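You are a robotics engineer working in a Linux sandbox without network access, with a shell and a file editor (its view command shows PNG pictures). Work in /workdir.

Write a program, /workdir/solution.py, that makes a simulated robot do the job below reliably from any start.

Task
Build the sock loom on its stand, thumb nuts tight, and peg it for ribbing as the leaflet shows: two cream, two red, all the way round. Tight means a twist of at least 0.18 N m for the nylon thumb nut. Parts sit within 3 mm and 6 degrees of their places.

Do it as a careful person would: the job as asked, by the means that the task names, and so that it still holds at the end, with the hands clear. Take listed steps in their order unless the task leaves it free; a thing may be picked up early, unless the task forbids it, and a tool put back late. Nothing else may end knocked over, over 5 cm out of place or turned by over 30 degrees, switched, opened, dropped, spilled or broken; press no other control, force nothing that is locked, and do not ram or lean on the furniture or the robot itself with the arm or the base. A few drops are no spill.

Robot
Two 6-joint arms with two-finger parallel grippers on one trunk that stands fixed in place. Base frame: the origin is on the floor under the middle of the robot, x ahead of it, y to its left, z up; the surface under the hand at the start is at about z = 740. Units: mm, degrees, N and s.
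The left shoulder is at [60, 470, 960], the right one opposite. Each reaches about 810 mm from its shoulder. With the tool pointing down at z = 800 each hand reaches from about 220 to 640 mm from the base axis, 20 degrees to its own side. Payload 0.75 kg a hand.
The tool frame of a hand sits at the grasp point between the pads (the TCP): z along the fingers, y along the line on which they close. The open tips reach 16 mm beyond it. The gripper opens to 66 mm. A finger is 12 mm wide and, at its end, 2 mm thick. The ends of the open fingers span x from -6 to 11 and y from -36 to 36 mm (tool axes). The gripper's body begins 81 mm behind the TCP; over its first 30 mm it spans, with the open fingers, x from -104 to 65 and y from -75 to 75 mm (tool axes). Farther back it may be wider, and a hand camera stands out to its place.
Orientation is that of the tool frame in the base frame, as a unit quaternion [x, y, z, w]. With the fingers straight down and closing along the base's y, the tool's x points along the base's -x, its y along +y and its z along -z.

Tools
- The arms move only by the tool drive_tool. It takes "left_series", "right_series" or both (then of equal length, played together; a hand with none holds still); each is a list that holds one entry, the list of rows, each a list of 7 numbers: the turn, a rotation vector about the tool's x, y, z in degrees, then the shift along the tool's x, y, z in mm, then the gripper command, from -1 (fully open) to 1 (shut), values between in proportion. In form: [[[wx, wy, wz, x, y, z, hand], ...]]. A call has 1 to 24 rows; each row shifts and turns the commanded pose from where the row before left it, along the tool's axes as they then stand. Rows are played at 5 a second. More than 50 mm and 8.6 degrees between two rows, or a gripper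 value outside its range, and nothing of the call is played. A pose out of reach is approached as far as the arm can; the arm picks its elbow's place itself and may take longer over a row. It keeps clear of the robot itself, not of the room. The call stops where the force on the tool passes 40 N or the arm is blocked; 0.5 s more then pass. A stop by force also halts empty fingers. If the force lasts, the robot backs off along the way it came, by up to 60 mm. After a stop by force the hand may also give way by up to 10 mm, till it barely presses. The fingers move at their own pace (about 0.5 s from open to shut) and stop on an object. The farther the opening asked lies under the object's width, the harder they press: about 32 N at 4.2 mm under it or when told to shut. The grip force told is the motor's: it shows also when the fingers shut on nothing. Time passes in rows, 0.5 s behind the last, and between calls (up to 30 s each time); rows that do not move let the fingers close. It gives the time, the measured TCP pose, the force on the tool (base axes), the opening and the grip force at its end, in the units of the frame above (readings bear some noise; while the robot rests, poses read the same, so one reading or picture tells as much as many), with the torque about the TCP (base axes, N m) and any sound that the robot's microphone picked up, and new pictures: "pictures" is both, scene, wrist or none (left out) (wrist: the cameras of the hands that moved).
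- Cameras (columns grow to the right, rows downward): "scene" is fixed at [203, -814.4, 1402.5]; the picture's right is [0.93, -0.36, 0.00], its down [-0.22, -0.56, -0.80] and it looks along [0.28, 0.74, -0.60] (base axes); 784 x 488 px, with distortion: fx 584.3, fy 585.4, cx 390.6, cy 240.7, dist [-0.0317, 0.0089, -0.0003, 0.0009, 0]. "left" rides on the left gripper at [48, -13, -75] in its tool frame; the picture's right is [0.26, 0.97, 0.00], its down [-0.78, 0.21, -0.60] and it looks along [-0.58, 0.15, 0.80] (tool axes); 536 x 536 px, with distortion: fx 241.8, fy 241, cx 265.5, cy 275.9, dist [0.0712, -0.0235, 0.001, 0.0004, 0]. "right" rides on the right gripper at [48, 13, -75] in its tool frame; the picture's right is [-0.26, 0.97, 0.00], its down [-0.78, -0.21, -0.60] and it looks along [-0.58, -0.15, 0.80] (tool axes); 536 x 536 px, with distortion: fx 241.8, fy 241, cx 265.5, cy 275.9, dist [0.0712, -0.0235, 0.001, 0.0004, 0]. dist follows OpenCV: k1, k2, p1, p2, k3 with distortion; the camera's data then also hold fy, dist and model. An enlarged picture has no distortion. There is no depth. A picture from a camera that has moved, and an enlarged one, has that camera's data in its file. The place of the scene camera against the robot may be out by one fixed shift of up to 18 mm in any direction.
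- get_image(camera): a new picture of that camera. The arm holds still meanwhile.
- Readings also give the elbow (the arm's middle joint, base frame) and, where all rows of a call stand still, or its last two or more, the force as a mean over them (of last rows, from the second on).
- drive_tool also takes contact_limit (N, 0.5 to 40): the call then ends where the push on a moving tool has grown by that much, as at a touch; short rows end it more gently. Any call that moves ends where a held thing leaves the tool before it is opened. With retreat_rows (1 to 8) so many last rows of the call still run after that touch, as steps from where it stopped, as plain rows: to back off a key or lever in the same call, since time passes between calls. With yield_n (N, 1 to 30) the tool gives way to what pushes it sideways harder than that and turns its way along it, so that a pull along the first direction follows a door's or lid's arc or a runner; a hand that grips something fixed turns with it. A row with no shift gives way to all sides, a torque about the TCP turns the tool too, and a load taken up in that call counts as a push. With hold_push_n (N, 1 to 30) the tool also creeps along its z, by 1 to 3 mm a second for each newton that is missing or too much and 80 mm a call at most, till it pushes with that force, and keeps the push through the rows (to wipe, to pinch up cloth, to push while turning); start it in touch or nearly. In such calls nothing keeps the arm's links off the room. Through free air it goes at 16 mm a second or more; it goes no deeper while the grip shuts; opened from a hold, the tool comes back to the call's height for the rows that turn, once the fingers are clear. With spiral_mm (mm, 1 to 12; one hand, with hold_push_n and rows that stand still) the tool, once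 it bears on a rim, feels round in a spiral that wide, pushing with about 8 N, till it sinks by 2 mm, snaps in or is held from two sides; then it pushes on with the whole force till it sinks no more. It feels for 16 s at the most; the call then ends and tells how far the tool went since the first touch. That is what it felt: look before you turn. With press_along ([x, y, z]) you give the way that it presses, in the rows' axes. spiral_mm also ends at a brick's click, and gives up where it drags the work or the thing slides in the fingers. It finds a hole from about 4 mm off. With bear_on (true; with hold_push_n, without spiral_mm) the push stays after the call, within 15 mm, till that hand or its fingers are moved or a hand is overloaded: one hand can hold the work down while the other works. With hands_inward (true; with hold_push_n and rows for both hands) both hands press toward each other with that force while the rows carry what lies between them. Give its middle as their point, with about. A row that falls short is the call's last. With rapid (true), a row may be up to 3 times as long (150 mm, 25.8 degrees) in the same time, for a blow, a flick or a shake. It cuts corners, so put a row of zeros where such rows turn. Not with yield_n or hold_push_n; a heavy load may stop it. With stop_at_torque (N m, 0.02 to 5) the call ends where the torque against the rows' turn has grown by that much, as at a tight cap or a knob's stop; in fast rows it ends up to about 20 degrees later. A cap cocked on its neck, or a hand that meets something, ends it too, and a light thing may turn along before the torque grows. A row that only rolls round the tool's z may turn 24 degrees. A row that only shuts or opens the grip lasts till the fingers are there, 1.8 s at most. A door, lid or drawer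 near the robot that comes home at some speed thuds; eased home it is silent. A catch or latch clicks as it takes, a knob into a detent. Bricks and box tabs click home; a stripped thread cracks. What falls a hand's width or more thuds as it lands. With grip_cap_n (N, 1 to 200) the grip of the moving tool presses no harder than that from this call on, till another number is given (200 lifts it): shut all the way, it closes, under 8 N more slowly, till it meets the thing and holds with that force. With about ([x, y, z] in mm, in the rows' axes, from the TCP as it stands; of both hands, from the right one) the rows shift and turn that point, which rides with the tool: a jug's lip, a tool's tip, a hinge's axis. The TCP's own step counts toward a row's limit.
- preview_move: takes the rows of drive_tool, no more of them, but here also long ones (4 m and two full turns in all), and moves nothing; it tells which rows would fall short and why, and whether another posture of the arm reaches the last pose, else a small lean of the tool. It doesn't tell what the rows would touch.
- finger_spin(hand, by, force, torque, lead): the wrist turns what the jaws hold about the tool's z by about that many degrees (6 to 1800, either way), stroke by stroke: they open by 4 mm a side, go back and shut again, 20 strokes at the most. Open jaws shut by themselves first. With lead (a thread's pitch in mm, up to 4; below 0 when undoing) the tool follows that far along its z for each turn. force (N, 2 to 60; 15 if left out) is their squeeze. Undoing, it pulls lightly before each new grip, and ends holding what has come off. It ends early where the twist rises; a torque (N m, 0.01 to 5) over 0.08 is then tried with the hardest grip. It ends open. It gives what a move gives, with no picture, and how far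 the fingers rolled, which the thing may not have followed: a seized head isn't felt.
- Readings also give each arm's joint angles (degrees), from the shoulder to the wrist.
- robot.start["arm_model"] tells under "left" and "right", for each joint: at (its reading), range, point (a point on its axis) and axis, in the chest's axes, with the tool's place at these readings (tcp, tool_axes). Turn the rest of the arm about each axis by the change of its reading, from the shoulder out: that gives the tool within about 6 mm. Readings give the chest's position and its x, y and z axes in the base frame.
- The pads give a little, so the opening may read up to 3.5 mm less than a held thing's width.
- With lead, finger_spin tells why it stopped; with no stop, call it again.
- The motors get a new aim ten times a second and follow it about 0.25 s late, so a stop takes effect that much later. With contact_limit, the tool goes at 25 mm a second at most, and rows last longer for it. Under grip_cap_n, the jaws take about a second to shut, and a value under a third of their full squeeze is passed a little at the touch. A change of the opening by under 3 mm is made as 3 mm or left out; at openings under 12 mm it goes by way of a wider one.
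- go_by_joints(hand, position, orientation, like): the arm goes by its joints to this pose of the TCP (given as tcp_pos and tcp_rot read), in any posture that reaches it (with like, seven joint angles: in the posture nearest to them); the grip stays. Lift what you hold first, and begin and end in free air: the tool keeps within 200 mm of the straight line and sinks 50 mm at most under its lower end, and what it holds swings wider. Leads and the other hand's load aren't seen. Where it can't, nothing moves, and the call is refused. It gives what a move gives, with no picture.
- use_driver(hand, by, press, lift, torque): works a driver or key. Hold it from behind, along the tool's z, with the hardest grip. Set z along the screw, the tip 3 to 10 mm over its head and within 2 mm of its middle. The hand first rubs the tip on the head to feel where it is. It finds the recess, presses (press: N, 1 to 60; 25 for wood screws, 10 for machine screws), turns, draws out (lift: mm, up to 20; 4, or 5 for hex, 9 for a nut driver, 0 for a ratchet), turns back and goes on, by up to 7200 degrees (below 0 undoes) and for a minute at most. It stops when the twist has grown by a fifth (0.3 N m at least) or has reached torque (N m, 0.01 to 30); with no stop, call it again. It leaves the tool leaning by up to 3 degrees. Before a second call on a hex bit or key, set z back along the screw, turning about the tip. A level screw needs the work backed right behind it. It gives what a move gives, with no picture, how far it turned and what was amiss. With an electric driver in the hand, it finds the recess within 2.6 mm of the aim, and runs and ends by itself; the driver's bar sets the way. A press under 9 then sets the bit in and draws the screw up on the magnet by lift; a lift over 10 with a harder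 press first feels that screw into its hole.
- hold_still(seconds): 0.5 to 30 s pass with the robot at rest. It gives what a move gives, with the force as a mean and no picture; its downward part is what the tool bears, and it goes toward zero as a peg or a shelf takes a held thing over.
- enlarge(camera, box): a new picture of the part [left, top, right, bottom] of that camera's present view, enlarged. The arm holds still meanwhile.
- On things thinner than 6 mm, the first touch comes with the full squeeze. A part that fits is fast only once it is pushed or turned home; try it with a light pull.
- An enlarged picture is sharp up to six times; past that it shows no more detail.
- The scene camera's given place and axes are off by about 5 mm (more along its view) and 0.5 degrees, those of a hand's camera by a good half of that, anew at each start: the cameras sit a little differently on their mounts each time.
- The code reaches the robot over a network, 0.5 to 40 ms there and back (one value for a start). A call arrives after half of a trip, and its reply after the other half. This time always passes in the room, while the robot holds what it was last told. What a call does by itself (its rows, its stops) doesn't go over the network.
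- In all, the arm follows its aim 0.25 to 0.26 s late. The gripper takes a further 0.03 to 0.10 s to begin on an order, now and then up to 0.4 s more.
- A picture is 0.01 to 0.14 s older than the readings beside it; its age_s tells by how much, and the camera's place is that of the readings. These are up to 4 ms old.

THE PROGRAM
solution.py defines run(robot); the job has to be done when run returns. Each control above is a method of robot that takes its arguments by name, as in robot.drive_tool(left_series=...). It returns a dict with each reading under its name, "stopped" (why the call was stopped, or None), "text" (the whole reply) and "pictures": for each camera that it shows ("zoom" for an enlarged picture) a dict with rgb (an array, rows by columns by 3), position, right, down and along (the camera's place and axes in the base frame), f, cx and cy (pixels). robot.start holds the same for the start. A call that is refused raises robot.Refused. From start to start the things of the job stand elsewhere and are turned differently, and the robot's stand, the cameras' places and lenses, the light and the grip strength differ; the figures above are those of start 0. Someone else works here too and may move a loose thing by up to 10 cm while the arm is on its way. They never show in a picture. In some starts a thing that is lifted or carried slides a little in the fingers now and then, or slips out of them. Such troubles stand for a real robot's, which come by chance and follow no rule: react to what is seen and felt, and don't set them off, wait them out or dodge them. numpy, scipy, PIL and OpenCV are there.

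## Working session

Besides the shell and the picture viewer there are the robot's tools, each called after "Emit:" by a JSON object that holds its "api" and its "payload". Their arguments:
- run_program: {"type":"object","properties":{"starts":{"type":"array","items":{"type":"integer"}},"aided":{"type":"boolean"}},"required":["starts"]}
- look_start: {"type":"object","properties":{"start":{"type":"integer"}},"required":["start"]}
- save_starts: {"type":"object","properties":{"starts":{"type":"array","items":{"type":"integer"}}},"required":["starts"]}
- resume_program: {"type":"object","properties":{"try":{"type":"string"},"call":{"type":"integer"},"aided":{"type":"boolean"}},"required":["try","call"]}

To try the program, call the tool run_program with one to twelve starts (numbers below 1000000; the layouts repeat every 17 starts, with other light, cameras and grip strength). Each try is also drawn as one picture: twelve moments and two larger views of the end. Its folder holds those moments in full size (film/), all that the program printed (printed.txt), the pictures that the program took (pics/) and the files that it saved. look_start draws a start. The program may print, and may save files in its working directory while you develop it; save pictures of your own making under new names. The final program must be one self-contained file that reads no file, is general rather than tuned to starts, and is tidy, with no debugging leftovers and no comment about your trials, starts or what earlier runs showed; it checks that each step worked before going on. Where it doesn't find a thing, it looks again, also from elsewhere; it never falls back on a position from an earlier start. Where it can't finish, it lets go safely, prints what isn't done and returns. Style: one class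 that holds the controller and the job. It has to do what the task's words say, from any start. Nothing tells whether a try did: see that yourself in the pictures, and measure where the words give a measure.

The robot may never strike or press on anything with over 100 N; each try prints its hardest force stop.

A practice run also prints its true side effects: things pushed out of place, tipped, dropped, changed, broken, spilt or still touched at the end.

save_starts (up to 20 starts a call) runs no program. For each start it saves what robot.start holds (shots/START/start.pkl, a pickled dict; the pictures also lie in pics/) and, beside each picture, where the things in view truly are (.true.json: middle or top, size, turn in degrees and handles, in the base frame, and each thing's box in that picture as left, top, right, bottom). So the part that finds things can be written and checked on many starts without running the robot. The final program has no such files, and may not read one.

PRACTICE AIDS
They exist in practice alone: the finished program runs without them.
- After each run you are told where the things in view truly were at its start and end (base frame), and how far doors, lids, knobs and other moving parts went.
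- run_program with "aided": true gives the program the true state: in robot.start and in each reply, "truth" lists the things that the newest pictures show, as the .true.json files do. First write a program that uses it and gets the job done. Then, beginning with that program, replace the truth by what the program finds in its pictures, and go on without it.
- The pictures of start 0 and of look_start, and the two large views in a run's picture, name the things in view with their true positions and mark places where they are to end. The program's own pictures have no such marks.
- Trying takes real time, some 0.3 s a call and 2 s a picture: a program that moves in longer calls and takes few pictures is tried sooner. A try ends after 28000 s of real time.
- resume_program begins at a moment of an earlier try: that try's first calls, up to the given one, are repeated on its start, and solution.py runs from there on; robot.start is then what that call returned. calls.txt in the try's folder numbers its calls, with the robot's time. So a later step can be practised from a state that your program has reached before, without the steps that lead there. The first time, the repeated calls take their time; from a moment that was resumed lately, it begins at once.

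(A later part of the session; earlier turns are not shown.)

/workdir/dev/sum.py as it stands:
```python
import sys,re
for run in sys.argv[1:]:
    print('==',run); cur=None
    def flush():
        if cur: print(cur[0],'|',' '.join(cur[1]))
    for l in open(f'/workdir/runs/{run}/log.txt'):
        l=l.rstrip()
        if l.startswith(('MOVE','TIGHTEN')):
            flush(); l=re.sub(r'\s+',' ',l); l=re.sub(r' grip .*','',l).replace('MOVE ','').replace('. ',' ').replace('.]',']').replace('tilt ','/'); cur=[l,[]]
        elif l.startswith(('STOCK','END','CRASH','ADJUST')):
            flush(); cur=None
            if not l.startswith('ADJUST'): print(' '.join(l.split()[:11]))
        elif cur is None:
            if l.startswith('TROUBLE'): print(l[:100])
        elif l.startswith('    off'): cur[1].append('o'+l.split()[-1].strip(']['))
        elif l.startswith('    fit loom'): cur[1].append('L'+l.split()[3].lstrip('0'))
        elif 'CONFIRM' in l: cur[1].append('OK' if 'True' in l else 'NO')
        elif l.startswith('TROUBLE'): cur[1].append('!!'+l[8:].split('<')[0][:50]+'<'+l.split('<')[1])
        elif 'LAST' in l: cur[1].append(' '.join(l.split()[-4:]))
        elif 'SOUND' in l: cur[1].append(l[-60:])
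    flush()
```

Emit:
{"api": "run_program", "payload": {"starts": [36,37,40,41,43,44,46,47,48,49]}}

```text
start 36: the program ran to its end; ended at 2267 s after 1670 calls; force stops 0; side effects: none; picture: runs/024_start36/film.png
truly, at the start (base frame, mm): loom cross bar middle [427.0, 216.0, 768.0], turned -83.0 degrees; loom cross bar middle [500.0, 295.0, 768.0], turned -90.0 degrees; loom rail middle [565.0, -255.0, 759.0], turned -90.0 degrees; loom rail middle [542.0, -425.0, 759.0], turned -5.0 degrees; knit peg middle [610.0, -162.0, 775.0], turned 84.0 degrees; knit peg middle [616.0, -267.0, 775.0], turned 67.0 degrees; purl peg middle [519.0, -161.0, 775.0], turned -171.0 degrees; purl peg middle [516.0, -201.0, 775.0], turned 65.0 degrees; knit peg middle [645.0, -297.0, 775.0], turned -15.0 degrees; knit peg middle [685.0, -252.0, 766.0], turned 35.0 degrees; purl peg middle [492.0, -134.0, 775.0], turned -87.0 degrees; purl peg middle [526.0, -238.0, 775.0], turned -159.0 degrees; knit peg middle [622.0, -345.0, 775.0], turned 18.0 degrees; knit peg middle [636.0, -208.0, 775.0], turned -113.0 degrees; purl peg middle [641.0, -152.0, 775.0], turned -36.0 degrees; purl peg middle [447.0, -135.0, 775.0], turned -151.0 degrees
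truly, at the end (base frame, mm): loom cross bar middle [481.0, -51.0, 786.0], turned -90.0 degrees; loom cross bar middle [482.0, 89.0, 786.0], turned 89.0 degrees; loom rail middle [517.0, 19.0, 787.0], turned -90.0 degrees; loom rail middle [445.0, 19.0, 787.0], turned 90.0 degrees; knit peg middle [517.0, 55.0, 809.0], turned -24.0 degrees; knit peg middle [517.0, 32.0, 809.0], turned 98.0 degrees; purl peg middle [494.0, 77.0, 808.0], turned 119.0 degrees; purl peg middle [517.0, -17.0, 809.0], turned 105.0 degrees; knit peg middle [469.0, -38.0, 808.0], turned -15.0 degrees; knit peg middle [446.0, 55.0, 809.0], turned 96.0 degrees; purl peg middle [502.0, -127.0, 755.0], turned 35.0 degrees; purl peg middle [470.0, 78.0, 808.0], turned -59.0 degrees; knit peg middle [493.0, -39.0, 808.0], turned 48.0 degrees; knit peg middle [445.0, 31.0, 809.0], turned -79.0 degrees; purl peg middle [445.0, 7.0, 809.0], turned 4.0 degrees; purl peg middle [517.0, 7.0, 809.0], turned -121.0 degrees
Trouble: the thumb nut is not where it was
Trouble: a pose is out of reach
Trouble: no peg can be brought to its seat
Trouble: no peg can be brought to its seat
Trouble: no peg can be brought to its seat
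Trouble: no peg can be brought to its seat
CRASH

start 37: the program ran to its end; ended at 3413 s after 2412 calls; force stops 1, the hardest at 43 N; side effects: none; picture: runs/024_start37/film.png
truly, at the start (base frame, mm): loom cross bar middle [345.0, 227.0, 768.0], turned -131.0 degrees; loom cross bar middle [595.0, 258.0, 768.0], turned -178.0 degrees; loom rail middle [491.0, -257.0, 759.0], turned 88.0 degrees; loom rail middle [575.0, -255.0, 759.0], turned -90.0 degrees; knit peg middle [472.0, -417.0, 775.0], turned 164.0 degrees; knit peg middle [528.0, -273.0, 775.0], turned 1.0 degrees; purl peg middle [390.0, -438.0, 766.0], turned 152.0 degrees; purl peg middle [524.0, -400.0, 775.0], turned -163.0 degrees; knit peg middle [529.0, -367.0, 775.0], turned -111.0 degrees; knit peg middle [382.0, -136.0, 775.0], turned 101.0 degrees; purl peg middle [434.0, -345.0, 781.0], turned -77.0 degrees; purl peg middle [634.0, -251.0, 766.0], turned -94.0 degrees; knit peg middle [368.0, -213.0, 775.0], turned -69.0 degrees; knit peg middle [635.0, -296.0, 766.0], turned -36.0 degrees; purl peg middle [367.0, -330.0, 775.0], turned -29.0 degrees; purl peg middle [608.0, -147.0, 775.0], turned 125.0 degrees
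truly, at the end (base frame, mm): loom cross bar middle [379.0, 55.0, 786.0], turned 141.0 degrees; loom cross bar middle [487.0, -34.0, 786.0], turned -39.0 degrees; loom rail middle [456.0, 38.0, 787.0], turned -39.0 degrees; loom rail middle [411.0, -18.0, 787.0], turned 141.0 degrees; knit peg middle [472.0, -417.0, 775.0], turned 164.0 degrees; knit peg middle [528.0, -273.0, 775.0], turned 1.0 degrees; purl peg middle [390.0, -438.0, 766.0], turned 152.0 degrees; purl peg middle [524.0, -400.0, 775.0], turned -163.0 degrees; knit peg middle [529.0, -367.0, 775.0], turned -110.0 degrees; knit peg middle [382.0, -136.0, 775.0], turned 101.0 degrees; purl peg middle [434.0, -345.0, 781.0], turned -77.0 degrees; purl peg middle [636.0, -251.0, 766.0], turned -94.0 degrees; knit peg middle [368.0, -213.0, 775.0], turned -69.0 degrees; knit peg middle [636.0, -296.0, 766.0], turned -35.0 degrees; purl peg middle [367.0, -330.0, 775.0], turned -29.0 degrees; purl peg middle [608.0, -147.0, 775.0], turned 125.0 degrees
Trouble: the fingers don't get to the thumb nut
Trouble: stopped in row 21 (right hand): the force on the tool passed its limit at 43 N (the readings are from after the stop); the commanded pose is now the measured one
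Trouble: stopped in row 3 (right hand): the held thing left the tool; the commanded pose is now the measured one
Trouble: the fingers missed a nut
Trouble: stopped in row 3 (right hand): the held thing left the tool; the commanded pose is now the measured one
Trouble: stopped in row 2 (right hand): the held thing left the tool; the commanded pose is now the measured one
Trouble: the thumb nut is not where it was
Trouble: no thumb nut is to be seen
Trouble: stopped in row 1 (right hand): the held thing left the tool; the commanded pose is now the measured one
Trouble: the fingers missed a nut
CRASH

start 40: the program ran to its end; ended at 1729 s after 1274 calls; force stops 0; side effects: none; picture: runs/024_start40/film.png
truly, at the start (base frame, mm): loom cross bar middle [450.0, 210.0, 768.0], turned -90.0 degrees; loom cross bar middle [293.0, 237.0, 768.0], turned 178.0 degrees; loom rail middle [515.0, -255.0, 759.0], turned -90.0 degrees; loom rail middle [575.0, -255.0, 759.0], turned -90.0 degrees; knit peg middle [428.0, -372.0, 775.0], turned -8.0 degrees; knit peg middle [460.0, -194.0, 775.0], turned 34.0 degrees; purl peg middle [424.0, -138.0, 775.0], turned 5.0 degrees; purl peg middle [475.0, -353.0, 775.0], turned -113.0 degrees; knit peg middle [507.0, -410.0, 775.0], turned -176.0 degrees; knit peg middle [481.0, -240.0, 775.0], turned 63.0 degrees; purl peg middle [617.0, -158.0, 775.0], turned 47.0 degrees; purl peg middle [628.0, -306.0, 775.0], turned -99.0 degrees; knit peg middle [439.0, -421.0, 775.0], turned 66.0 degrees; knit peg middle [367.0, -196.0, 775.0], turned -98.0 degrees; purl peg middle [461.0, -151.0, 775.0], turned 75.0 degrees; purl peg middle [374.0, -439.0, 766.0], turned 52.0 degrees
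truly, at the end (base frame, mm): loom cross bar middle [434.0, 91.0, 786.0], turned 91.0 degrees; loom cross bar middle [437.0, -49.0, 786.0], turned -89.0 degrees; loom rail middle [400.0, 21.0, 787.0], turned -89.0 degrees; loom rail middle [472.0, 22.0, 787.0], turned -89.0 degrees; knit peg middle [399.0, 57.0, 809.0], turned 65.0 degrees; knit peg middle [471.0, 58.0, 809.0], turned 84.0 degrees; purl peg middle [473.0, -14.0, 809.0], turned 32.0 degrees; purl peg middle [400.0, 9.0, 809.0], turned -63.0 degrees; knit peg middle [425.0, -37.0, 808.0], turned 172.0 degrees; knit peg middle [471.0, 34.0, 809.0], turned 73.0 degrees; purl peg middle [472.0, 9.0, 809.0], turned 86.0 degrees; purl peg middle [422.0, 78.0, 808.0], turned -89.0 degrees; knit peg middle [400.0, 32.0, 809.0], turned 106.0 degrees; knit peg middle [449.0, -37.0, 808.0], turned -90.0 degrees; purl peg middle [446.0, 79.0, 808.0], turned 86.0 degrees; purl peg middle [401.0, -15.0, 809.0], turned -37.0 degrees
The loom is built and pegged.

start 41: the program ran to its end; ended at 1834 s after 1377 calls; force stops 0; side effects: none; picture: runs/024_start41/film.png
truly, at the start (base frame, mm): loom cross bar middle [313.0, 362.0, 768.0], turned -2.0 degrees; loom cross bar middle [481.0, 363.0, 768.0], turned -81.0 degrees; loom rail middle [523.0, -193.0, 759.0], turned 92.0 degrees; loom rail middle [575.0, -205.0, 759.0], turned -90.0 degrees; knit peg middle [524.0, -341.0, 775.0], turned 62.0 degrees; knit peg middle [366.0, -197.0, 775.0], turned 164.0 degrees; purl peg middle [441.0, -326.0, 775.0], turned -122.0 degrees; purl peg middle [423.0, -368.0, 775.0], turned -56.0 degrees; knit peg middle [396.0, -295.0, 781.0], turned -90.0 degrees; knit peg middle [481.0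, -336.0, 775.0], turned 18.0 degrees; purl peg middle [612.0, -166.0, 775.0], turned -68.0 degrees; purl peg middle [484.0, -137.0, 775.0], turned 92.0 degrees; knit peg middle [485.0, -372.0, 775.0], turned -145.0 degrees; knit peg middle [473.0, -285.0, 775.0], turned 130.0 degrees; purl peg middle [480.0, -77.0, 775.0], turned -109.0 degrees; purl peg middle [481.0, -240.0, 775.0], turned -25.0 degrees
truly, at the end (base frame, mm): loom cross bar middle [432.0, 140.0, 786.0], turned 91.0 degrees; loom cross bar middle [436.0, 1.0, 786.0], turned -89.0 degrees; loom rail middle [398.0, 70.0, 787.0], turned -89.0 degrees; loom rail middle [469.0, 72.0, 787.0], turned -89.0 degrees; knit peg middle [469.0, 83.0, 809.0], turned 84.0 degrees; knit peg middle [366.0, -197.0, 775.0], turned 164.0 degrees; purl peg middle [441.0, -326.0, 775.0], turned -122.0 degrees; purl peg middle [423.0, -368.0, 775.0], turned -56.0 degrees; knit peg middle [481.0, -336.0, 775.0], turned 18.0 degrees; purl peg middle [484.0, -137.0, 775.0], turned 92.0 degrees; knit peg middle [485.0, -372.0, 775.0], turned -145.0 degrees; knit peg middle [473.0, -285.0, 775.0], turned 130.0 degrees; purl peg middle [480.0, -77.0, 775.0], turned -109.0 degrees; purl peg middle [481.0, -240.0, 775.0], turned -25.0 degrees; nylon thumb nut middle [400.0, -6.0, 805.0], turned -133.0 degrees; nylon thumb nut middle [468.0, 147.0, 805.0], turned 108.0 degrees
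Trouble: the fingers missed the thumb nut
Trouble: the peg is not in its seat
Trouble: the loom is not to be seen
Trouble: the loom is not to be seen
Trouble: the loom is not to be seen
Trouble: the loom is not to be seen
CRASH

start 43: the program ran to its end; ended at 1776 s after 1261 calls; force stops 0; side effects: none; picture: runs/024_start43/film.png
truly, at the start (base frame, mm): loom cross bar middle [542.0, 58.0, 768.0], turned 4.0 degrees; loom cross bar middle [359.0, 260.0, 768.0], turned 82.0 degrees; loom rail middle [457.0, -373.0, 759.0], turned -94.0 degrees; loom rail middle [525.0, -305.0, 759.0], turned -90.0 degrees; knit peg middle [491.0, -195.0, 775.0], turned -30.0 degrees; knit peg middle [316.0, -352.0, 775.0], turned 69.0 degrees; purl peg middle [492.0, -227.0, 775.0], turned -81.0 degrees; purl peg middle [384.0, -359.0, 781.0], turned -90.0 degrees; knit peg middle [407.0, -465.0, 775.0], turned 101.0 degrees; knit peg middle [383.0, -183.0, 775.0], turned -177.0 degrees; purl peg middle [452.0, -214.0, 775.0], turned -89.0 degrees; purl peg middle [323.0, -471.0, 775.0], turned 152.0 degrees; knit peg middle [356.0, -442.0, 775.0], turned 133.0 degrees; knit peg middle [574.0, -362.0, 775.0], turned -80.0 degrees; purl peg middle [416.0, -224.0, 775.0], turned -74.0 degrees; purl peg middle [364.0, -493.0, 766.0], turned -148.0 degrees
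truly, at the end (base frame, mm): loom cross bar middle [384.0, -102.0, 786.0], turned -89.0 degrees; loom cross bar middle [382.0, 38.0, 786.0], turned 91.0 degrees; loom rail middle [347.0, -33.0, 787.0], turned -89.0 degrees; loom rail middle [419.0, -31.0, 787.0], turned -89.0 degrees; knit peg middle [346.0, 2.0, 809.0], turned 1.0 degrees; knit peg middle [347.0, -22.0, 809.0], turned 98.0 degrees; purl peg middle [419.0, -44.0, 809.0], turned -20.0 degrees; purl peg middle [394.0, 27.0, 808.0], turned -68.0 degrees; knit peg middle [419.0, -19.0, 809.0], turned 153.0 degrees; knit peg middle [396.0, -90.0, 808.0], turned -166.0 degrees; purl peg middle [370.0, 25.0, 808.0], turned -88.0 degrees; purl peg middle [420.0, -67.0, 809.0], turned -138.0 degrees; knit peg middle [372.0, -90.0, 808.0], turned 124.0 degrees; knit peg middle [418.0, 5.0, 809.0], turned -9.0 degrees; purl peg middle [348.0, -69.0, 809.0], turned -3.0 degrees; purl peg middle [346.0, -46.0, 809.0], turned -56.0 degrees
The loom is built and pegged.

start 44: the program ran to its end; ended at 1926 s after 1392 calls; force stops 0; side effects: none; picture: runs/024_start44/film.png
truly, at the start (base frame, mm): loom cross bar middle [450.0, 210.0, 768.0], turned -90.0 degrees; loom cross bar middle [336.0, 290.0, 768.0], turned -97.0 degrees; loom rail middle [515.0, -255.0, 759.0], turned -90.0 degrees; loom rail middle [622.0, -317.0, 759.0], turned -120.0 degrees; knit peg middle [617.0, -127.0, 775.0], turned 92.0 degrees; purl peg middle [407.0, -386.0, 775.0], turned -161.0 degrees; purl peg middle [459.0, -149.0, 775.0], turned -81.0 degrees; knit peg middle [380.0, -441.0, 766.0], turned -17.0 degrees; knit peg middle [551.0, -187.0, 775.0], turned -58.0 degrees; purl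 peg middle [435.0, -201.0, 781.0], turned -179.0 degrees; purl peg middle [479.0, -185.0, 775.0], turned 96.0 degrees; knit peg middle [465.0, -241.0, 775.0], turned 167.0 degrees; purl peg middle [561.0, -149.0, 775.0], turned -135.0 degrees; purl peg middle [587.0, -183.0, 775.0], turned 53.0 degrees; nylon thumb nut middle [497.0, 419.0, 757.0], turned 127.0 degrees; nylon thumb nut middle [641.0, 386.0, 752.0], turned -87.0 degrees
truly, at the end (base frame, mm): loom cross bar middle [432.0, -48.0, 786.0], turned -90.0 degrees; loom cross bar middle [431.0, 92.0, 786.0], turned 90.0 degrees; loom rail middle [396.0, 22.0, 787.0], turned -90.0 degrees; loom rail middle [468.0, 23.0, 787.0], turned -89.0 degrees; knit peg middle [420.0, -35.0, 808.0], turned -26.0 degrees; purl peg middle [396.0, -14.0, 809.0], turned -71.0 degrees; purl peg middle [468.0, 11.0, 809.0], turned -51.0 degrees; knit peg middle [396.0, 58.0, 809.0], turned 73.0 degrees; purl peg middle [396.0, 10.0, 809.0], turned -152.0 degrees; purl peg middle [419.0, 80.0, 808.0], turned 94.0 degrees; knit peg middle [396.0, 34.0, 809.0], turned -24.0 degrees; knit peg middle [444.0, -36.0, 808.0], turned -172.0 degrees; purl peg middle [443.0, 81.0, 808.0], turned -115.0 degrees; purl peg middle [468.0, -13.0, 809.0], turned 93.0 degrees; nylon thumb nut middle [467.0, 98.0, 805.0], turned 91.0 degrees; nylon thumb nut middle [396.0, -54.0, 805.0], turned -23.0 degrees
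Trouble: the thumb nut is not where it was
Trouble: no thumb nut is to be seen
The loom is built and pegged.

start 46: the program ran to its end; ended at 2054 s after 1498 calls; force stops 0; side effects: none; picture: runs/024_start46/film.png
truly, at the start (base frame, mm): loom cross bar middle [370.0, 208.0, 768.0], turned 58.0 degrees; loom cross bar middle [600.0, 251.0, 768.0], turned 85.0 degrees; loom rail middle [565.0, -305.0, 759.0], turned -90.0 degrees; loom rail middle [621.0, -211.0, 759.0], turned -84.0 degrees; knit peg middle [482.0, -177.0, 775.0], turned 64.0 degrees; knit peg middle [675.0, -336.0, 775.0], turned -170.0 degrees; purl peg middle [504.0, -445.0, 775.0], turned 70.0 degrees; purl peg middle [531.0, -413.0, 775.0], turned -10.0 degrees; knit peg middle [611.0, -376.0, 775.0], turned 3.0 degrees; knit peg middle [435.0, -488.0, 766.0], turned 116.0 degrees; purl peg middle [529.0, -294.0, 775.0], turned -39.0 degrees; purl peg middle [566.0, -442.0, 775.0], turned -8.0 degrees; knit peg middle [471.0, -437.0, 775.0], turned 144.0 degrees; knit peg middle [519.0, -237.0, 775.0], turned 163.0 degrees; purl peg middle [531.0, -200.0, 775.0], turned -159.0 degrees; purl peg middle [416.0, -232.0, 775.0], turned 178.0 degrees
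truly, at the end (base frame, mm): loom cross bar middle [484.0, 34.0, 786.0], turned 89.0 degrees; loom cross bar middle [481.0, -106.0, 786.0], turned -92.0 degrees; loom rail middle [518.0, -36.0, 787.0], turned -91.0 degrees; loom rail middle [446.0, -35.0, 787.0], turned 88.0 degrees; knit peg middle [447.0, -23.0, 809.0], turned 83.0 degrees; knit peg middle [520.0, 0.0, 809.0], turned -102.0 degrees; purl peg middle [445.0, -72.0, 809.0], turned 159.0 degrees; purl peg middle [472.0, 22.0, 808.0], turned -2.0 degrees; knit peg middle [519.0, -24.0, 809.0], turned 44.0 degrees; knit peg middle [469.0, -94.0, 808.0], turned 124.0 degrees; purl peg middle [518.0, -49.0, 809.0], turned 9.0 degrees; purl peg middle [496.0, 22.0, 808.0], turned 15.0 degrees; knit peg middle [447.0, 0.0, 809.0], turned -147.0 degrees; knit peg middle [493.0, -94.0, 808.0], turned 172.0 degrees; purl peg middle [517.0, -72.0, 809.0], turned -121.0 degrees; purl peg middle [446.0, -47.0, 809.0], turned -144.0 degrees
Trouble: no rail can be brought to its seat
Trouble: no rail can be brought to its seat
Trouble: no peg is to be seen
The loom is built and pegged.

start 47: the program ran to its end; ended at 1735 s after 1250 calls; force stops 0; side effects: none; picture: runs/024_start47/film.png
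truly, at the start (base frame, mm): loom cross bar middle [514.0, 291.0, 768.0], turned 128.0 degrees; loom cross bar middle [334.0, 394.0, 768.0], turned -163.0 degrees; loom rail middle [565.0, -205.0, 759.0], turned -90.0 degrees; loom rail middle [625.0, -205.0, 759.0], turned -90.0 degrees; knit peg middle [667.0, -116.0, 775.0], turned -125.0 degrees; knit peg middle [437.0, -391.0, 766.0], turned 68.0 degrees; purl peg middle [530.0, -190.0, 775.0], turned -159.0 degrees; purl peg middle [520.0, -280.0, 775.0], turned 174.0 degrees; knit peg middle [564.0, -338.0, 775.0], turned 99.0 degrees; knit peg middle [523.0, -362.0, 775.0], turned -69.0 degrees; purl peg middle [417.0, -144.0, 775.0], turned -142.0 degrees; purl peg middle [483.0, -79.0, 775.0], turned 178.0 degrees; knit peg middle [484.0, -188.0, 781.0], turned -27.0 degrees; knit peg middle [526.0, -146.0, 775.0], turned 57.0 degrees; purl peg middle [484.0, -115.0, 781.0], turned -90.0 degrees; purl peg middle [512.0, -224.0, 775.0], turned -41.0 degrees
truly, at the end (base frame, mm): loom cross bar middle [482.0, 134.0, 786.0], turned 86.0 degrees; loom cross bar middle [473.0, -5.0, 786.0], turned -94.0 degrees; loom rail middle [513.0, 63.0, 787.0], turned -93.0 degrees; loom rail middle [441.0, 68.0, 787.0], turned -93.0 degrees; knit peg middle [667.0, -116.0, 775.0], turned -125.0 degrees; knit peg middle [437.0, -391.0, 766.0], turned 68.0 degrees; purl peg middle [530.0, -190.0, 775.0], turned -159.0 degrees; purl peg middle [520.0, -280.0, 775.0], turned 174.0 degrees; knit peg middle [564.0, -338.0, 775.0], turned 99.0 degrees; knit peg middle [523.0, -362.0, 775.0], turned -69.0 degrees; purl peg middle [417.0, -144.0, 775.0], turned -142.0 degrees; purl peg middle [483.0, -79.0, 775.0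], turned 178.0 degrees; knit peg middle [484.0, -188.0, 781.0], turned -27.0 degrees; knit peg middle [526.0, -146.0, 775.0], turned 57.0 degrees; purl peg middle [484.0, -115.0, 781.0], turned -90.0 degrees; purl peg middle [512.0, -224.0, 775.0], turned -41.0 degrees
Trouble: stopped in row 7 (left hand): the held thing left the tool; the commanded pose is now the measured one
Trouble: the loom is not where it was
Trouble: the thumb nut is not where it was
Trouble: the thumb nut is not where it was
Trouble: the loom is not where it was
Trouble: the thumb nut is not where it was
Trouble: the thumb nut is not where it was
CRASH

start 48: the program ran to its end; ended at 1956 s after 1453 calls; force stops 0; side effects: none; picture: runs/024_start48/film.png
truly, at the start (base frame, mm): loom cross bar middle [397.0, 317.0, 768.0], turned -108.0 degrees; loom cross bar middle [590.0, 221.0, 768.0], turned -2.0 degrees; loom rail middle [515.0, -205.0, 759.0], turned -90.0 degrees; loom rail middle [562.0, -229.0, 759.0], turned 90.0 degrees; knit peg middle [428.0, -350.0, 775.0], turned -119.0 degrees; knit peg middle [422.0, -80.0, 775.0], turned 40.0 degrees; purl peg middle [376.0, -373.0, 775.0], turned -36.0 degrees; purl peg middle [510.0, -364.0, 775.0], turned 78.0 degrees; knit peg middle [457.0, -81.0, 775.0], turned -41.0 degrees; knit peg middle [476.0, -377.0, 775.0], turned 150.0 degrees; purl peg middle [618.0, -117.0, 775.0], turned -177.0 degrees; purl peg middle [479.0, -339.0, 775.0], turned -78.0 degrees; knit peg middle [483.0, -308.0, 775.0], turned -159.0 degrees; knit peg middle [365.0, -114.0, 775.0], turned 9.0 degrees; purl peg middle [468.0, -157.0, 775.0], turned -33.0 degrees; purl peg middle [624.0, -259.0, 775.0], turned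 -7.0 degrees
truly, at the end (base frame, mm): loom cross bar middle [433.0, 143.0, 786.0], turned 90.0 degrees; loom cross bar middle [433.0, 3.0, 786.0], turned -90.0 degrees; loom rail middle [469.0, 73.0, 787.0], turned -90.0 degrees; loom rail middle [397.0, 73.0, 787.0], turned 90.0 degrees; knit peg middle [445.0, 15.0, 808.0], turned -88.0 degrees; knit peg middle [470.0, 108.0, 809.0], turned 31.0 degrees; purl peg middle [421.0, 131.0, 808.0], turned 124.0 degrees; purl peg middle [397.0, 37.0, 809.0], turned 129.0 degrees; knit peg middle [397.0, 85.0, 809.0], turned -20.0 degrees; knit peg middle [421.0, 15.0, 808.0], turned 161.0 degrees; purl peg middle [469.0, 37.0, 809.0], turned -137.0 degrees; purl peg middle [445.0, 131.0, 808.0], turned -177.0 degrees; knit peg middle [397.0, 109.0, 809.0], turned 51.0 degrees; knit peg middle [470.0, 84.0, 809.0], turned 30.0 degrees; purl peg middle [397.0, 61.0, 809.0], turned -5.0 degrees; purl peg middle [469.0, 61.0, 809.0], turned 39.0 degrees
Trouble: the fingers missed the thumb nut
The loom is built and pegged.

start 49: the program ran to its end; ended at 1991 s after 1448 calls; force stops 0; side effects: none; picture: runs/024_start49/film.png
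truly, at the start (base frame, mm): loom cross bar middle [373.0, 246.0, 768.0], turned -80.0 degrees; loom cross bar middle [286.0, 18.0, 768.0], turned -6.0 degrees; loom rail middle [515.0, -305.0, 759.0], turned -90.0 degrees; loom rail middle [603.0, -372.0, 759.0], turned 86.0 degrees; knit peg middle [472.0, -434.0, 775.0], turned 64.0 degrees; purl peg middle [468.0, -300.0, 775.0], turned 25.0 degrees; purl peg middle [562.0, -422.0, 775.0], turned 21.0 degrees; knit peg middle [370.0, -439.0, 775.0], turned -87.0 degrees; knit peg middle [420.0, -432.0, 775.0], turned 127.0 degrees; purl peg middle [422.0, -176.0, 775.0], turned 114.0 degrees; purl peg middle [373.0, -187.0, 775.0], turned -164.0 degrees; knit peg middle [532.0, -445.0, 775.0], turned 173.0 degrees; knit peg middle [485.0, -466.0, 775.0], turned -12.0 degrees; purl peg middle [477.0, -255.0, 775.0], turned 127.0 degrees; purl peg middle [475.0, -346.0, 775.0], turned -140.0 degrees; nylon thumb nut middle [292.0, 312.0, 757.0], turned 73.0 degrees
truly, at the end (base frame, mm): loom cross bar middle [433.0, -105.0, 786.0], turned -93.0 degrees; loom cross bar middle [441.0, 34.0, 786.0], turned 87.0 degrees; loom rail middle [401.0, -33.0, 787.0], turned -93.0 degrees; loom rail middle [473.0, -37.0, 787.0], turned 87.0 degrees; knit peg middle [474.0, -25.0, 809.0], turned -161.0 degrees; knit peg middle [403.0, 3.0, 809.0], turned 131.0 degrees; purl peg middle [428.0, 23.0, 808.0], turned 22.0 degrees; purl peg middle [399.0, -69.0, 809.0], turned -72.0 degrees; knit peg middle [402.0, -22.0, 809.0], turned -37.0 degrees; knit peg middle [422.0, -93.0, 808.0], turned 115.0 degrees; purl peg middle [473.0, -49.0, 809.0], turned 151.0 degrees; purl peg middle [471.0, -73.0, 809.0], turned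 53.0 degrees; knit peg middle [446.0, -94.0, 808.0], turned -140.0 degrees; knit peg middle [475.0, -1.0, 809.0], turned 45.0 degrees; purl peg middle [452.0, 22.0, 808.0], turned 138.0 degrees; purl peg middle [400.0, -45.0, 809.0], turned -84.0 degrees
Trouble: stopped in row 7 (right hand): the held thing left the tool; the commanded pose is now the measured one
Trouble: the fingers missed the thumb nut
The loom is built and pegged.
```

```bash
cd /workdir; cp solution.py out/solution_024.py; python3 dev/sum.py 024_start37 024_start47 | cut -c1-260
```

```text
== 024_start37
STOCK n=86 t=108 cpu=142 .. .. .... ...... ...... stan(433,19,749) 0.1
n=86 t=108 cros(343,226,750) -> seat [433 89 767] left 9.2 /0 0 | L.84/286 o5.1 o2.7 o2.2 o2.2 o2.1 L.89/234 OK
n=117 t=182 cros(593,257,751) -> seat [433 -50 767] left 15.2 /30 30 | L.93/665 o1.9 o0.9 L.83/276 OK
n=144 t=228 rail(490,-257,749) -> seat [470 19 776] right 12.6 /30 30 | L.93/437 L.93/483 o23.2 o0.5 L.84/741 OK
n=168 t=268 rail(574,-255,748) -> seat [398 20 777] right 11.3 /1 0 | L.87/306 o25.9 o-0.2 L.85/368 OK
n=192 t=303 thum(393,366,748) -> seat [470 96 797] left 8.3 /0 0 | L.92/299 L.92/231 L.76/333 o7.3 L.76/540 OK
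TIGHTEN n=218 t=338 [470 94 798] | L.71/499 OK 11 21 31 43
n=378 t=557 thum(668,423,739) -> seat [469 -57 798] left 12.9 /30 30 | 
n=381 t=564 thum(588,414,748) -> seat [469 -57 798] left 13.0 /30 30 | L.75/307 L.76/235 L.76/262 o8.3 L.79/210 OK
TIGHTEN n=403 t=594 [472 -57 797] | L.58/357 OK right 3 40 46
n=579 t=838 thum(298,364,748) -> seat [398 94 799] left 8.3 /0 0 | L.78/371 L.86/312 L.70/313 o6.5 L.76/522 OK
TIGHTEN n=605 t=874 [399 94 797] | L.82/517 OK 8 22 38 54
n=762 t=1092 thum(667,424,761)L180 -> rest [ 305 -151 762] left 40.7 /45 45 | 
n=765 t=1098 thum(668,423,740) -> seat [397 -58 797] left 10.6 /15 15 | 
n=767 t=1103 thum(668,424,761)L180 -> rest [ 305 -151 762] left 40.7 /45 45 | !!the fingers don't get to the thumb nut < take  L.75/4154
STOCK n=826 t=1155 cpu=43 xx xx TTT. ...... ...... stan(434,18,749) -0.6
n=826 t=1155 thum(668,423,739) -> seat [398 -58 797] left 10.7 /15 15 | 
n=830 t=1192 thum(667,424,761)L180 -> rest [ 306 -151 762] left 40.7 /45 45 | 
n=833 t=1201 thum(668,423,740) -> seat [398 -58 797] left 10.7 /16 15 | L.78/463 L.77/303 L.84/310 o4.6 L.83/296 o7.3 L.74/405 OK
TIGHTEN n=861 t=1244 [397 -58 796] | !!stopped in row 21 (right hand): the force on the t< play  21 19 16 22 L.33/4387 L.73/9430
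STOCK n=1132 t=1598 cpu=46 xx xx TTTx ...... ...... stan(422,23,749) 21.4
TIGHTEN n=1132 t=1598 [416 -60 797] | !!stopped in row 3 (right hand): the held thing left< play  LAST right L.32/2876 L.64/5520
STOCK n=1373 t=1936 cpu=43 xx xx TTTx ...... ...... stan(421,19,749) 39.9
TIGHTEN n=1373 t=1936 [442 -63 797] | !!the fingers missed a nut < tighten  LAST right L.68/3813
STOCK n=1513 t=2132 cpu=37 xx xx TTTx ...... ...... stan(423,18,749) 39.9
TIGHTEN n=1513 t=2132 [445 -63 797] | !!stopped in row 3 (right hand): the held thing left< play  LAST right L.70/9036
STOCK n=1648 t=2326 cpu=44 xx xx TTTx ...... ...... stan(429,13,749) 40.2
TIGHTEN n=1648 t=2326 [451 -68 797] | !!stopped in row 2 (right hand): the held thing left< play  LAST right L.61/5366
STOCK n=1923 t=2713 cpu=48 xx xx TTT. ...... ...... stan(436,13,749) 41.2
n=1923 t=2713 thum(677,-186,798) -> seat [459 -68 797] right 12.0 /30 30 | !!the thumb nut is not where it was < approach  L.67/3574
STOCK n=1982 t=2790 cpu=29 xx xx TTT. ...... ...... stan(437,11,749) 41.3
TROUBLE no thumb nut is to be seen < choose < choose < work < work < build < run < <module>
STOCK n=2035 t=2859 cpu=45 xx xx TTTx ...... ...... stan(437,11,749) 41.3
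TIGHTEN n=2035 t=2859 [460 -70 797] | !!stopped in row 1 (right hand): the held thing left< play  LAST right L.67/6084
STOCK n=2137 t=3001 cpu=38 xx xx TTTx ...... ...... stan(436,11,748) 40.6
TIGHTEN n=2137 t=3001 [458 -70 796] | !!the fingers missed a nut < tighten  LAST right L.35/1888 L.69/3621
STOCK n=2300 t=3226 cpu=45 xx xx TTTx ...... ...... stan(431,8,749) 45.7
TIGHTEN n=2300 t=3226 [460 -71 797] | L.34/242 !!the loom is not where it was < too often right 11 91 87
CRASH Traceback (most recent call last):
END n=2412 t=3412 real=7842 cpu=543 {'go_by_joints': [23.0, 32.0], 'drive_tool': [1887.0, 6607.0],
== 024_start47
STOCK n=86 t=112 cpu=69 .. .. .... ...... ...... stan(484,68,748) -0.3
n=86 t=112 cros(514,289,749) -> seat [484 138 766] left 8.8 /0 0 | !!stopped in row 7 (left hand): the held thing left < play  L.85/2654
STOCK n=147 t=196 cpu=20 .. .. .... ...... ...... stan(484,69,748) -0.3
n=147 t=196 cros(512,291,749) -> seat [484 139 766] left 8.8 /0 0 | L.92/298 o3.1 o0.4 OK
n=173 t=251 cros(335,394,750) -> seat [483 -2 767] left 13.2 /30 30 | L.86/166 L.89/472 o3.8 o3.7 o3.6 o3.6 L.84/271 OK
n=199 t=294 rail(563,-207,749) -> rest [355 -40 748] right 20.9 /1 0 | 
n=218 t=327 rail(355,-40,748) -> seat [520 68 776] left 10.3 /15 15 | L.83/440 o19.6 o0.1 L.82/296 OK
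n=244 t=365 rail(623,-207,749) -> seat [448 67 777] right 16.4 /30 30 | L.81/367 L.90/364 o26.1 o27.4 L.90/341 o23.7 o0.3 L.83/565 OK
n=279 t=409 thum(447,418,748) -> seat [520 144 797] left 8.3 /0 0 | L.83/300 L.89/215 L.74/303 o5.7 L.77/537 OK
TIGHTEN n=303 t=443 [521 144 797] | L.73/467 OK 17 27 45 50
n=459 t=662 thum(602,416,748) -> seat [520 -8 797] left 12.7 /30 30 | L.83/351 L.84/266 L.70/215 o5.8 L.75/210 OK
TIGHTEN n=483 t=695 [521 -9 797] | L.35/104 !!the loom is not where it was < measure_loom  -8 15 50 53 L.34/4514 L.66/8654
STOCK n=762 t=1027 cpu=40 xx xx TT.. ...... ...... stan(478,61,748) -3.8
n=762 t=1027 thum(598,513,748) -> seat [448 139 796] left 8.3 /0 0 | L.64/289 L.65/232 L.73/361 o8.5 L.65/518 OK
TIGHTEN n=785 t=1091 [447 139 796] | L.63/410 OK 21 19 41 53
n=941 t=1312 thum(692,429,739) -> seat [436 -13 796] left 12.3 /30 30 | !!the thumb nut is not where it was < approach  L.59/5854 L.63/6247
STOCK n=999 t=1360 cpu=52 xx xx TTT. ...... ...... stan(478,61,748) -3.8
n=999 t=1360 thum(692,429,739) -> seat [437 -13 796] left 12.3 /30 30 | !!the thumb nut is not where it was < approach  L.61/3375
STOCK n=1057 t=1438 cpu=43 xx x. TTT. ...... ...... stan(478,61,748) -3.8
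n=1057 t=1438 rail(442,64,776) -> seat [444 65 776] left 8.8 /0 0 | L.58/270 L.48/209 !!the loom is not where it was < measure_loom  L.63/8143
STOCK n=1125 t=1534 cpu=39 xx xx TTT. ...... ...... stan(476,63,748) -4.1
n=1125 t=1534 thum(692,429,748) -> seat [435 -11 796] left 11.3 /30 30 | !!the thumb nut is not where it was < approach  L.64/6342
STOCK n=1184 t=1614 cpu=50 xx xx TTT. ...... ...... stan(476,63,748) -4.0
n=1184 t=1614 thum(681,429,752)L90 -> rest [348 -71 761] left 34.0 /30 30 | 
n=1187 t=1651 thum(673,428,758)L90 -> rest [348 -71 761] left 33.2 /30 30 | !!the thumb nut is not where it was < approach  L.61/3447
STOCK n=1244 t=1696 cpu=55 xx xx TTT. ...... ...... stan(476,63,748) -4.0
n=1244 t=1696 thum(692,429,739) -> seat [435 -11 796] left 12.3 /30 30 | !!the thumb nut is not where it was < too often
CRASH Traceback (most recent call last):
END n=1250 t=1735 real=3802 cpu=387 {'go_by_joints': [19.0, 24.0], 'drive_tool': [880.0, 2867.0],
```

```bash
cd /workdir; awk '/TIGHTEN n=861/,/STOCK n=1513/' runs/024_start37/log.txt | grep -v "fit peg\|fit rail\|fit cross\|+ " | cut -c1-230 | head -70; echo; awk '/TIGHTEN n=483/,/STOCK n=762/' runs/024_start47/log.txt | grep -v "fit peg\|fit rail\|fit cross\|+ " | cut -c1-200 | head -50
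```

```text
TIGHTEN n=861 t=1244 [397. -58. 796.]
  anchor 862 left [ 0.   1.1  0.7  0.1 -0.2 -0.1] None
    fit thumb nut v867 0.66/50 [ 0.6 -0.3  0.8  0.  -0.   0. ]
  885 stroke z=4.0 10 11 2 12 4 9 7 5 10 11 9 11 10
    fit thumb nut v886 0.72/55 [ 0.3 -0.8 -0.7  0.2 -0.1 -0. ]
  904 stroke z=2.5 7 13 10 11 11 9 9 8 12 7 10 12 8
    fit thumb nut v905 0.70/52 [ 1.5 -0.4  1.2 -0.1 -0.   0. ]
  924 stroke z=3.0 8 9 9 12 8 13 9 12 11 9 12 7 7
    fit thumb nut v925 0.70/54 [-0.1 -0.   0.7  0.1 -0.2  0. ]
  943 stroke z=2.9 14 6 4 7 9 11 10 8 9 12 7 13 10
    fit thumb nut v944 0.73/55 [ 0.3 -0.4  0.9 -0.1  0.1 -0. ]
  962 stroke z=3.0 9 6 9 8 8 5 8 6 11 10 10 3 2
    fit thumb nut v963 0.68/52 [ 0.2 -0.2  0.7  0.   0.1 -0. ]
  981 stroke z=2.9 11 10 11 12 11 14 10 7 6 10 12 5 9
    fit thumb nut v982 0.75/57 [ 0.4  0.1  1.  -0.1  0.  -0. ]
  1000 stroke z=3.1 6 16 5 10 11 13 11 10 8 5 14 7 9
    fit thumb nut v1001 0.82/58 [ 5.7 -0.6  0.7  0.1 -0.1  0. ]
  1019 stroke z=3.0 10 15 17 15 14 17 10 8 7 9 11 5 9
    fit thumb nut v1020 0.74/53 [ 2.9  1.6 -3.7  0.3  0.1  0. ]
  1040 stroke z=-1.4 12 16 15 18 16 4 12 13 9 11 10 6 15
    fit thumb nut v1041 0.75/55 [-1.2  1.5 -2.8  0.   0.  -0. ]
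  1059 stroke z=-5.0 11 11 8 9 11 11 8 11 9 12 8 11 5
    fit thumb nut v1060 0.76/39 [-1.8 -3.6 -6.6  0.   0.   0. ]
TROUBLE stopped in row 21 (right hand): the force on the tool passed its limit at 43 N (the readings are from after the stop); the commanded pose is now the measured one < play < play < follow < swing < swing < tighten < tighten
STOP 1079 ion: [-0.3, 0.1, 960.0] | chest axes: [[1.0, 0.0, 0.0002], [0.0, 1.0, 0.0001], [-0.0002, -0.0001, 1.0]] | stops so far: 1, the hardest at 43 N | stopped in row 21 (right hand): the force on the tool passed its limit at 4
  LAST right 19 17 24 23 21 17 14 17 13 21 19 16 22
  1081 slide z=868.7 F [ 2.  2. -5.] w 35.0 [-2.4  2.  -4.3 -0.1  0.6 -5.1]
  anchor 1082 right [-0.   1.3  0.5  0.1 -0.1 -0. ] None
STOCK n=1132 t=1598 cpu=46 xx xx TTTx ...... ...... stan(422,23,749) 21.4 peg (414,-255,749) 12 pegR(367,-330,748) pegR(389,-439,739) pegR(433,-346,755) pegR(523,-401,748) pegR(633,-252,739) pegR(607,-148,748) peg(471,-417,748) pe
TIGHTEN n=1132 t=1598 [416. -60. 797.]
    fit thumb nut v1136 0.67/50 [ 1.7  0.5  0.1  0.  -0.  -0. ]
  1154 stroke z=3.3 9 4 6 10 13 11 9 12 6 12 11 9 8
    fit thumb nut v1155 0.70/48 [ 5.   0.2 -1.2 -0.  -0.1 -0. ]
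  1174 stroke z=1.3 10 13 11 18 13 10 10 12 8 6 10 11 5
    fit thumb nut v1175 0.69/50 [ 4.3 -0.8  0.2  0.   0.1  0. ]
  1195 stroke z=0.7 7 17 16 14 12 12 14 11 8 11 8 5 10
    fit thumb nut v1196 0.77/49 [ 0.2 -4.2  0.6  0.  -0.1  0. ]
  1215 stroke z=0.6 11 8 9 9 10 13 16 12 8 6 7 5 4
    fit thumb nut v1216 0.69/48 [ 2.8  0.7 -2.1  0.   0.1  0. ]
  1235 stroke z=-2.3 9 15 18 16 17 11 14 16 10 12 9 7 11
    fit thumb nut v1236 0.81/59 [-1.2  0.8 -2.6 -0.  -0.   0. ]
  1256 stroke z=-5.7 9 7 10 5 12 10 13 11 10 5 8 7 11
    fit thumb nut v1257 0.78/57 [ 2.  -0.7  1.7 -0.   0.1  0. ]
  1277 stroke z=-4.8 10 11 9 12 12 7 7 8 12 8 14 6 7
    fit thumb nut v1278 0.77/43 [ 5.4  6.   1.4  0.  -0.1  0. ]
  1297 stroke z=-4.2 9 8 11 8 10 14 14 13 9 13 8 6 12
    fit thumb nut v1298 0.84/56 [ 5.6 -5.5 -0.2 -0.1 -0.3 -0. ]
  1317 stroke z=-5.2 12 14 8 11 14 10 9 13 6 9 11 6 7
    fit thumb nut v1318 0.79/49 [ 4.6  6.1 -2.2 -0.  -0.1 -0. ]
TROUBLE stopped in row 3 (right hand): the held thing left the tool; the commanded pose is now the measured one < play < play < follow < slide < slide < settle < tighten
STOP 1319 ht joints allow a turn about the tool's z of: [290.0, -50.0] | chest position: [-0.1, 0.1, 960.0] | chest axes: [[1.0, 0.0, 0.0], [0.0, 1.0, 0.0], [0.0, 0.0, 1.0]] | stops so far: 1, the hardest at 43 N | stopped in row 
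  LAST right
  1321 slide z=888.4 F [ 2.  2. -5.] w 35.2 [ 2.6  3.6  9.5  0.6 -0.8 -0.1]
  anchor 1322 right [-0.1  1.1  0.7 -0.1 -0.5  0. ] None
STOCK n=1373 t=1936 cpu=43 xx xx TTTx ...... ...... stan(421,19,749) 39.9 peg (414,-256,749) 12 pegR(390,-439,739) pegR(433,-345,755) pegR(523,-401,748) pegR(607,-148,748) pegR(633,-252,739) pegR(366,-331,748) peg(471,-417,748) pe
TIGHTEN n=1373 t=1936 [442. -63. 797.]
    fit thumb nut v1377 0.63/47 [ 1.3 -1.1 -0.1 -0.  -0.  -0. ]
  1395 stroke z=3.1 11 5 8 9 12 13 8 8 8 8 12 6 12
    fit thumb nut v1396 0.70/52 [ 0.2 -0.4 -0.1 -0.  -0.2 -0. ]
  1416 stroke z=2.2 9 6 7 11 15 9 8 12 4 13 7 5 5
    fit thumb nut v1417 0.71/47 [-0.1  4.9 -2.3  0.1  0.   0. ]
  1436 stroke z=-0.8 6 9 6 11 12 8 9 15 10 9 16 10 9
    fit thumb nut v1437 0.70/50 [ 5.9 -0.9  1.8 -0.1  0.  -0. ]
  1455 stroke z=0.2 18 16 15 12 11 13 6 9 11 9 7 9 8
    fit thumb nut v1456 0.82/53 [ 5.4 -6.2 -2.4  0.1  0.1 -0. ]
TROUBLE the fingers missed a nut < tighten < tighten < work < work < build < run < <module>
  LAST right
  1461 slide z=876.7 F [ 1.  2. -5.] w 27.4 [-0.3 -0.9 -0.1 -0.1  0.  -0.1]
  anchor 1462 right [ 0.   1.3  0.5 -0.1 -0.3 -0. ] None
STOCK n=1513 t=2132 cpu=37 xx xx TTTx ...... ...... stan(423,18,749) 39.9 peg (414,-255,749) 12 pegR(389,-439,739) pegR(523,-400,748) pegR(607,-147,748) pegR(634,-251,739) pegR(433,-345,756) pegR(366,-331,748) peg(381,-137,748) pe

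TIGHTEN n=483 t=695 [521.  -9. 797.]
  anchor 484 left [ 0.   1.3  1.   0.1 -0.4 -0. ] None
    fit thumb nut v488 0.86/86 [-0.9 -1.4  2.3  0.1 -0.1 -0. ]
  497 stroke z=6.0 16 2 12 21 16
  506 stroke z=5.8 12 7 10 12 12
  515 stroke z=5.5 7 7 5 16 16
    fit thumb nut v516 0.82/83 [-1.5  0.3 -0.1  0.2 -0.1  0. ]
  525 stroke z=5.1 12 3 10 18 14
  534 stroke z=4.8 7 3 6 8 17
  543 stroke z=4.5 18 6 11 15 13
    fit thumb nut v544 0.85/85 [-1.3 -1.  -0.   0.2 -0.1 -0. ]
  555 stroke z=4.2 11 6 6 8 17
  565 stroke z=4.0 16 7 10 12 9
  574 stroke z=3.7 15 4 9 11 18
    fit thumb nut v575 0.83/85 [-1.6 -1.3  0.3  0.2 -0.1 -0. ]
  585 stroke z=3.7 4 6 11 14 11
  594 stroke z=3.4 15 4 7 11 15
  605 stroke z=3.1 14 5 10 17 10
    fit thumb nut v606 0.81/79 [-2.1 -1.9 -0.2  0.2 -0.1 -0. ]
  616 stroke z=2.6 2 6 6 10 16
  625 stroke z=2.4 10 3 11 18 13
  636 stroke z=2.1 18 4 10 10 15
    fit thumb nut v637 0.83/86 [-0.7 -0.9 -0.1  0.2 -0.1  0. ]
  646 stroke z=1.7 8 10 8 17 14
  656 stroke z=1.4 9 3 4 15 17
  665 stroke z=1.2 11 10 11 14 17
    fit thumb nut v666 0.82/84 [-2.3 -1.9  0.4  0.3 -0.  -0. ]
  675 stroke z=1.3 8 5 9 10 17
  684 stroke z=1.0 16 3 14 14 12
  693 stroke z=0.7 15 8 7 21 20
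    fit thumb nut v694 0.81/75 [-0.9 -0.7 -0.1  0.3 -0.1  0. ]
    fit loom v709 0.35/104 [-5.6 -7.7 -1.7 -1.3 -0.2 -2. ]
TROUBLE the loom is not where it was < measure_loom < confirm < confirm < tighten < tighten < work < work
  LAST right 26 28 33 31 -8 15 50 53
  711 slide z=940.7 F [ 0. -1. -5.] w 65.9 [-0.7 -1.1 -1.   0.1  0.5 -0.8]
  anchor 712 right [-0.   1.3  0.3 -0.   0.2 -0. ] None
STOCK n=762 t=1027 cpu=40 xx xx TT.. ...... ...... stan(478,61,748) -3.8 peg (462,-207,750) 14 pegR(517,-282,748) pegR(509,-226,748) pegR(527,-192,748) pegR(481,-81,748) pegR(482,-117,756) pegR(415,-1
```

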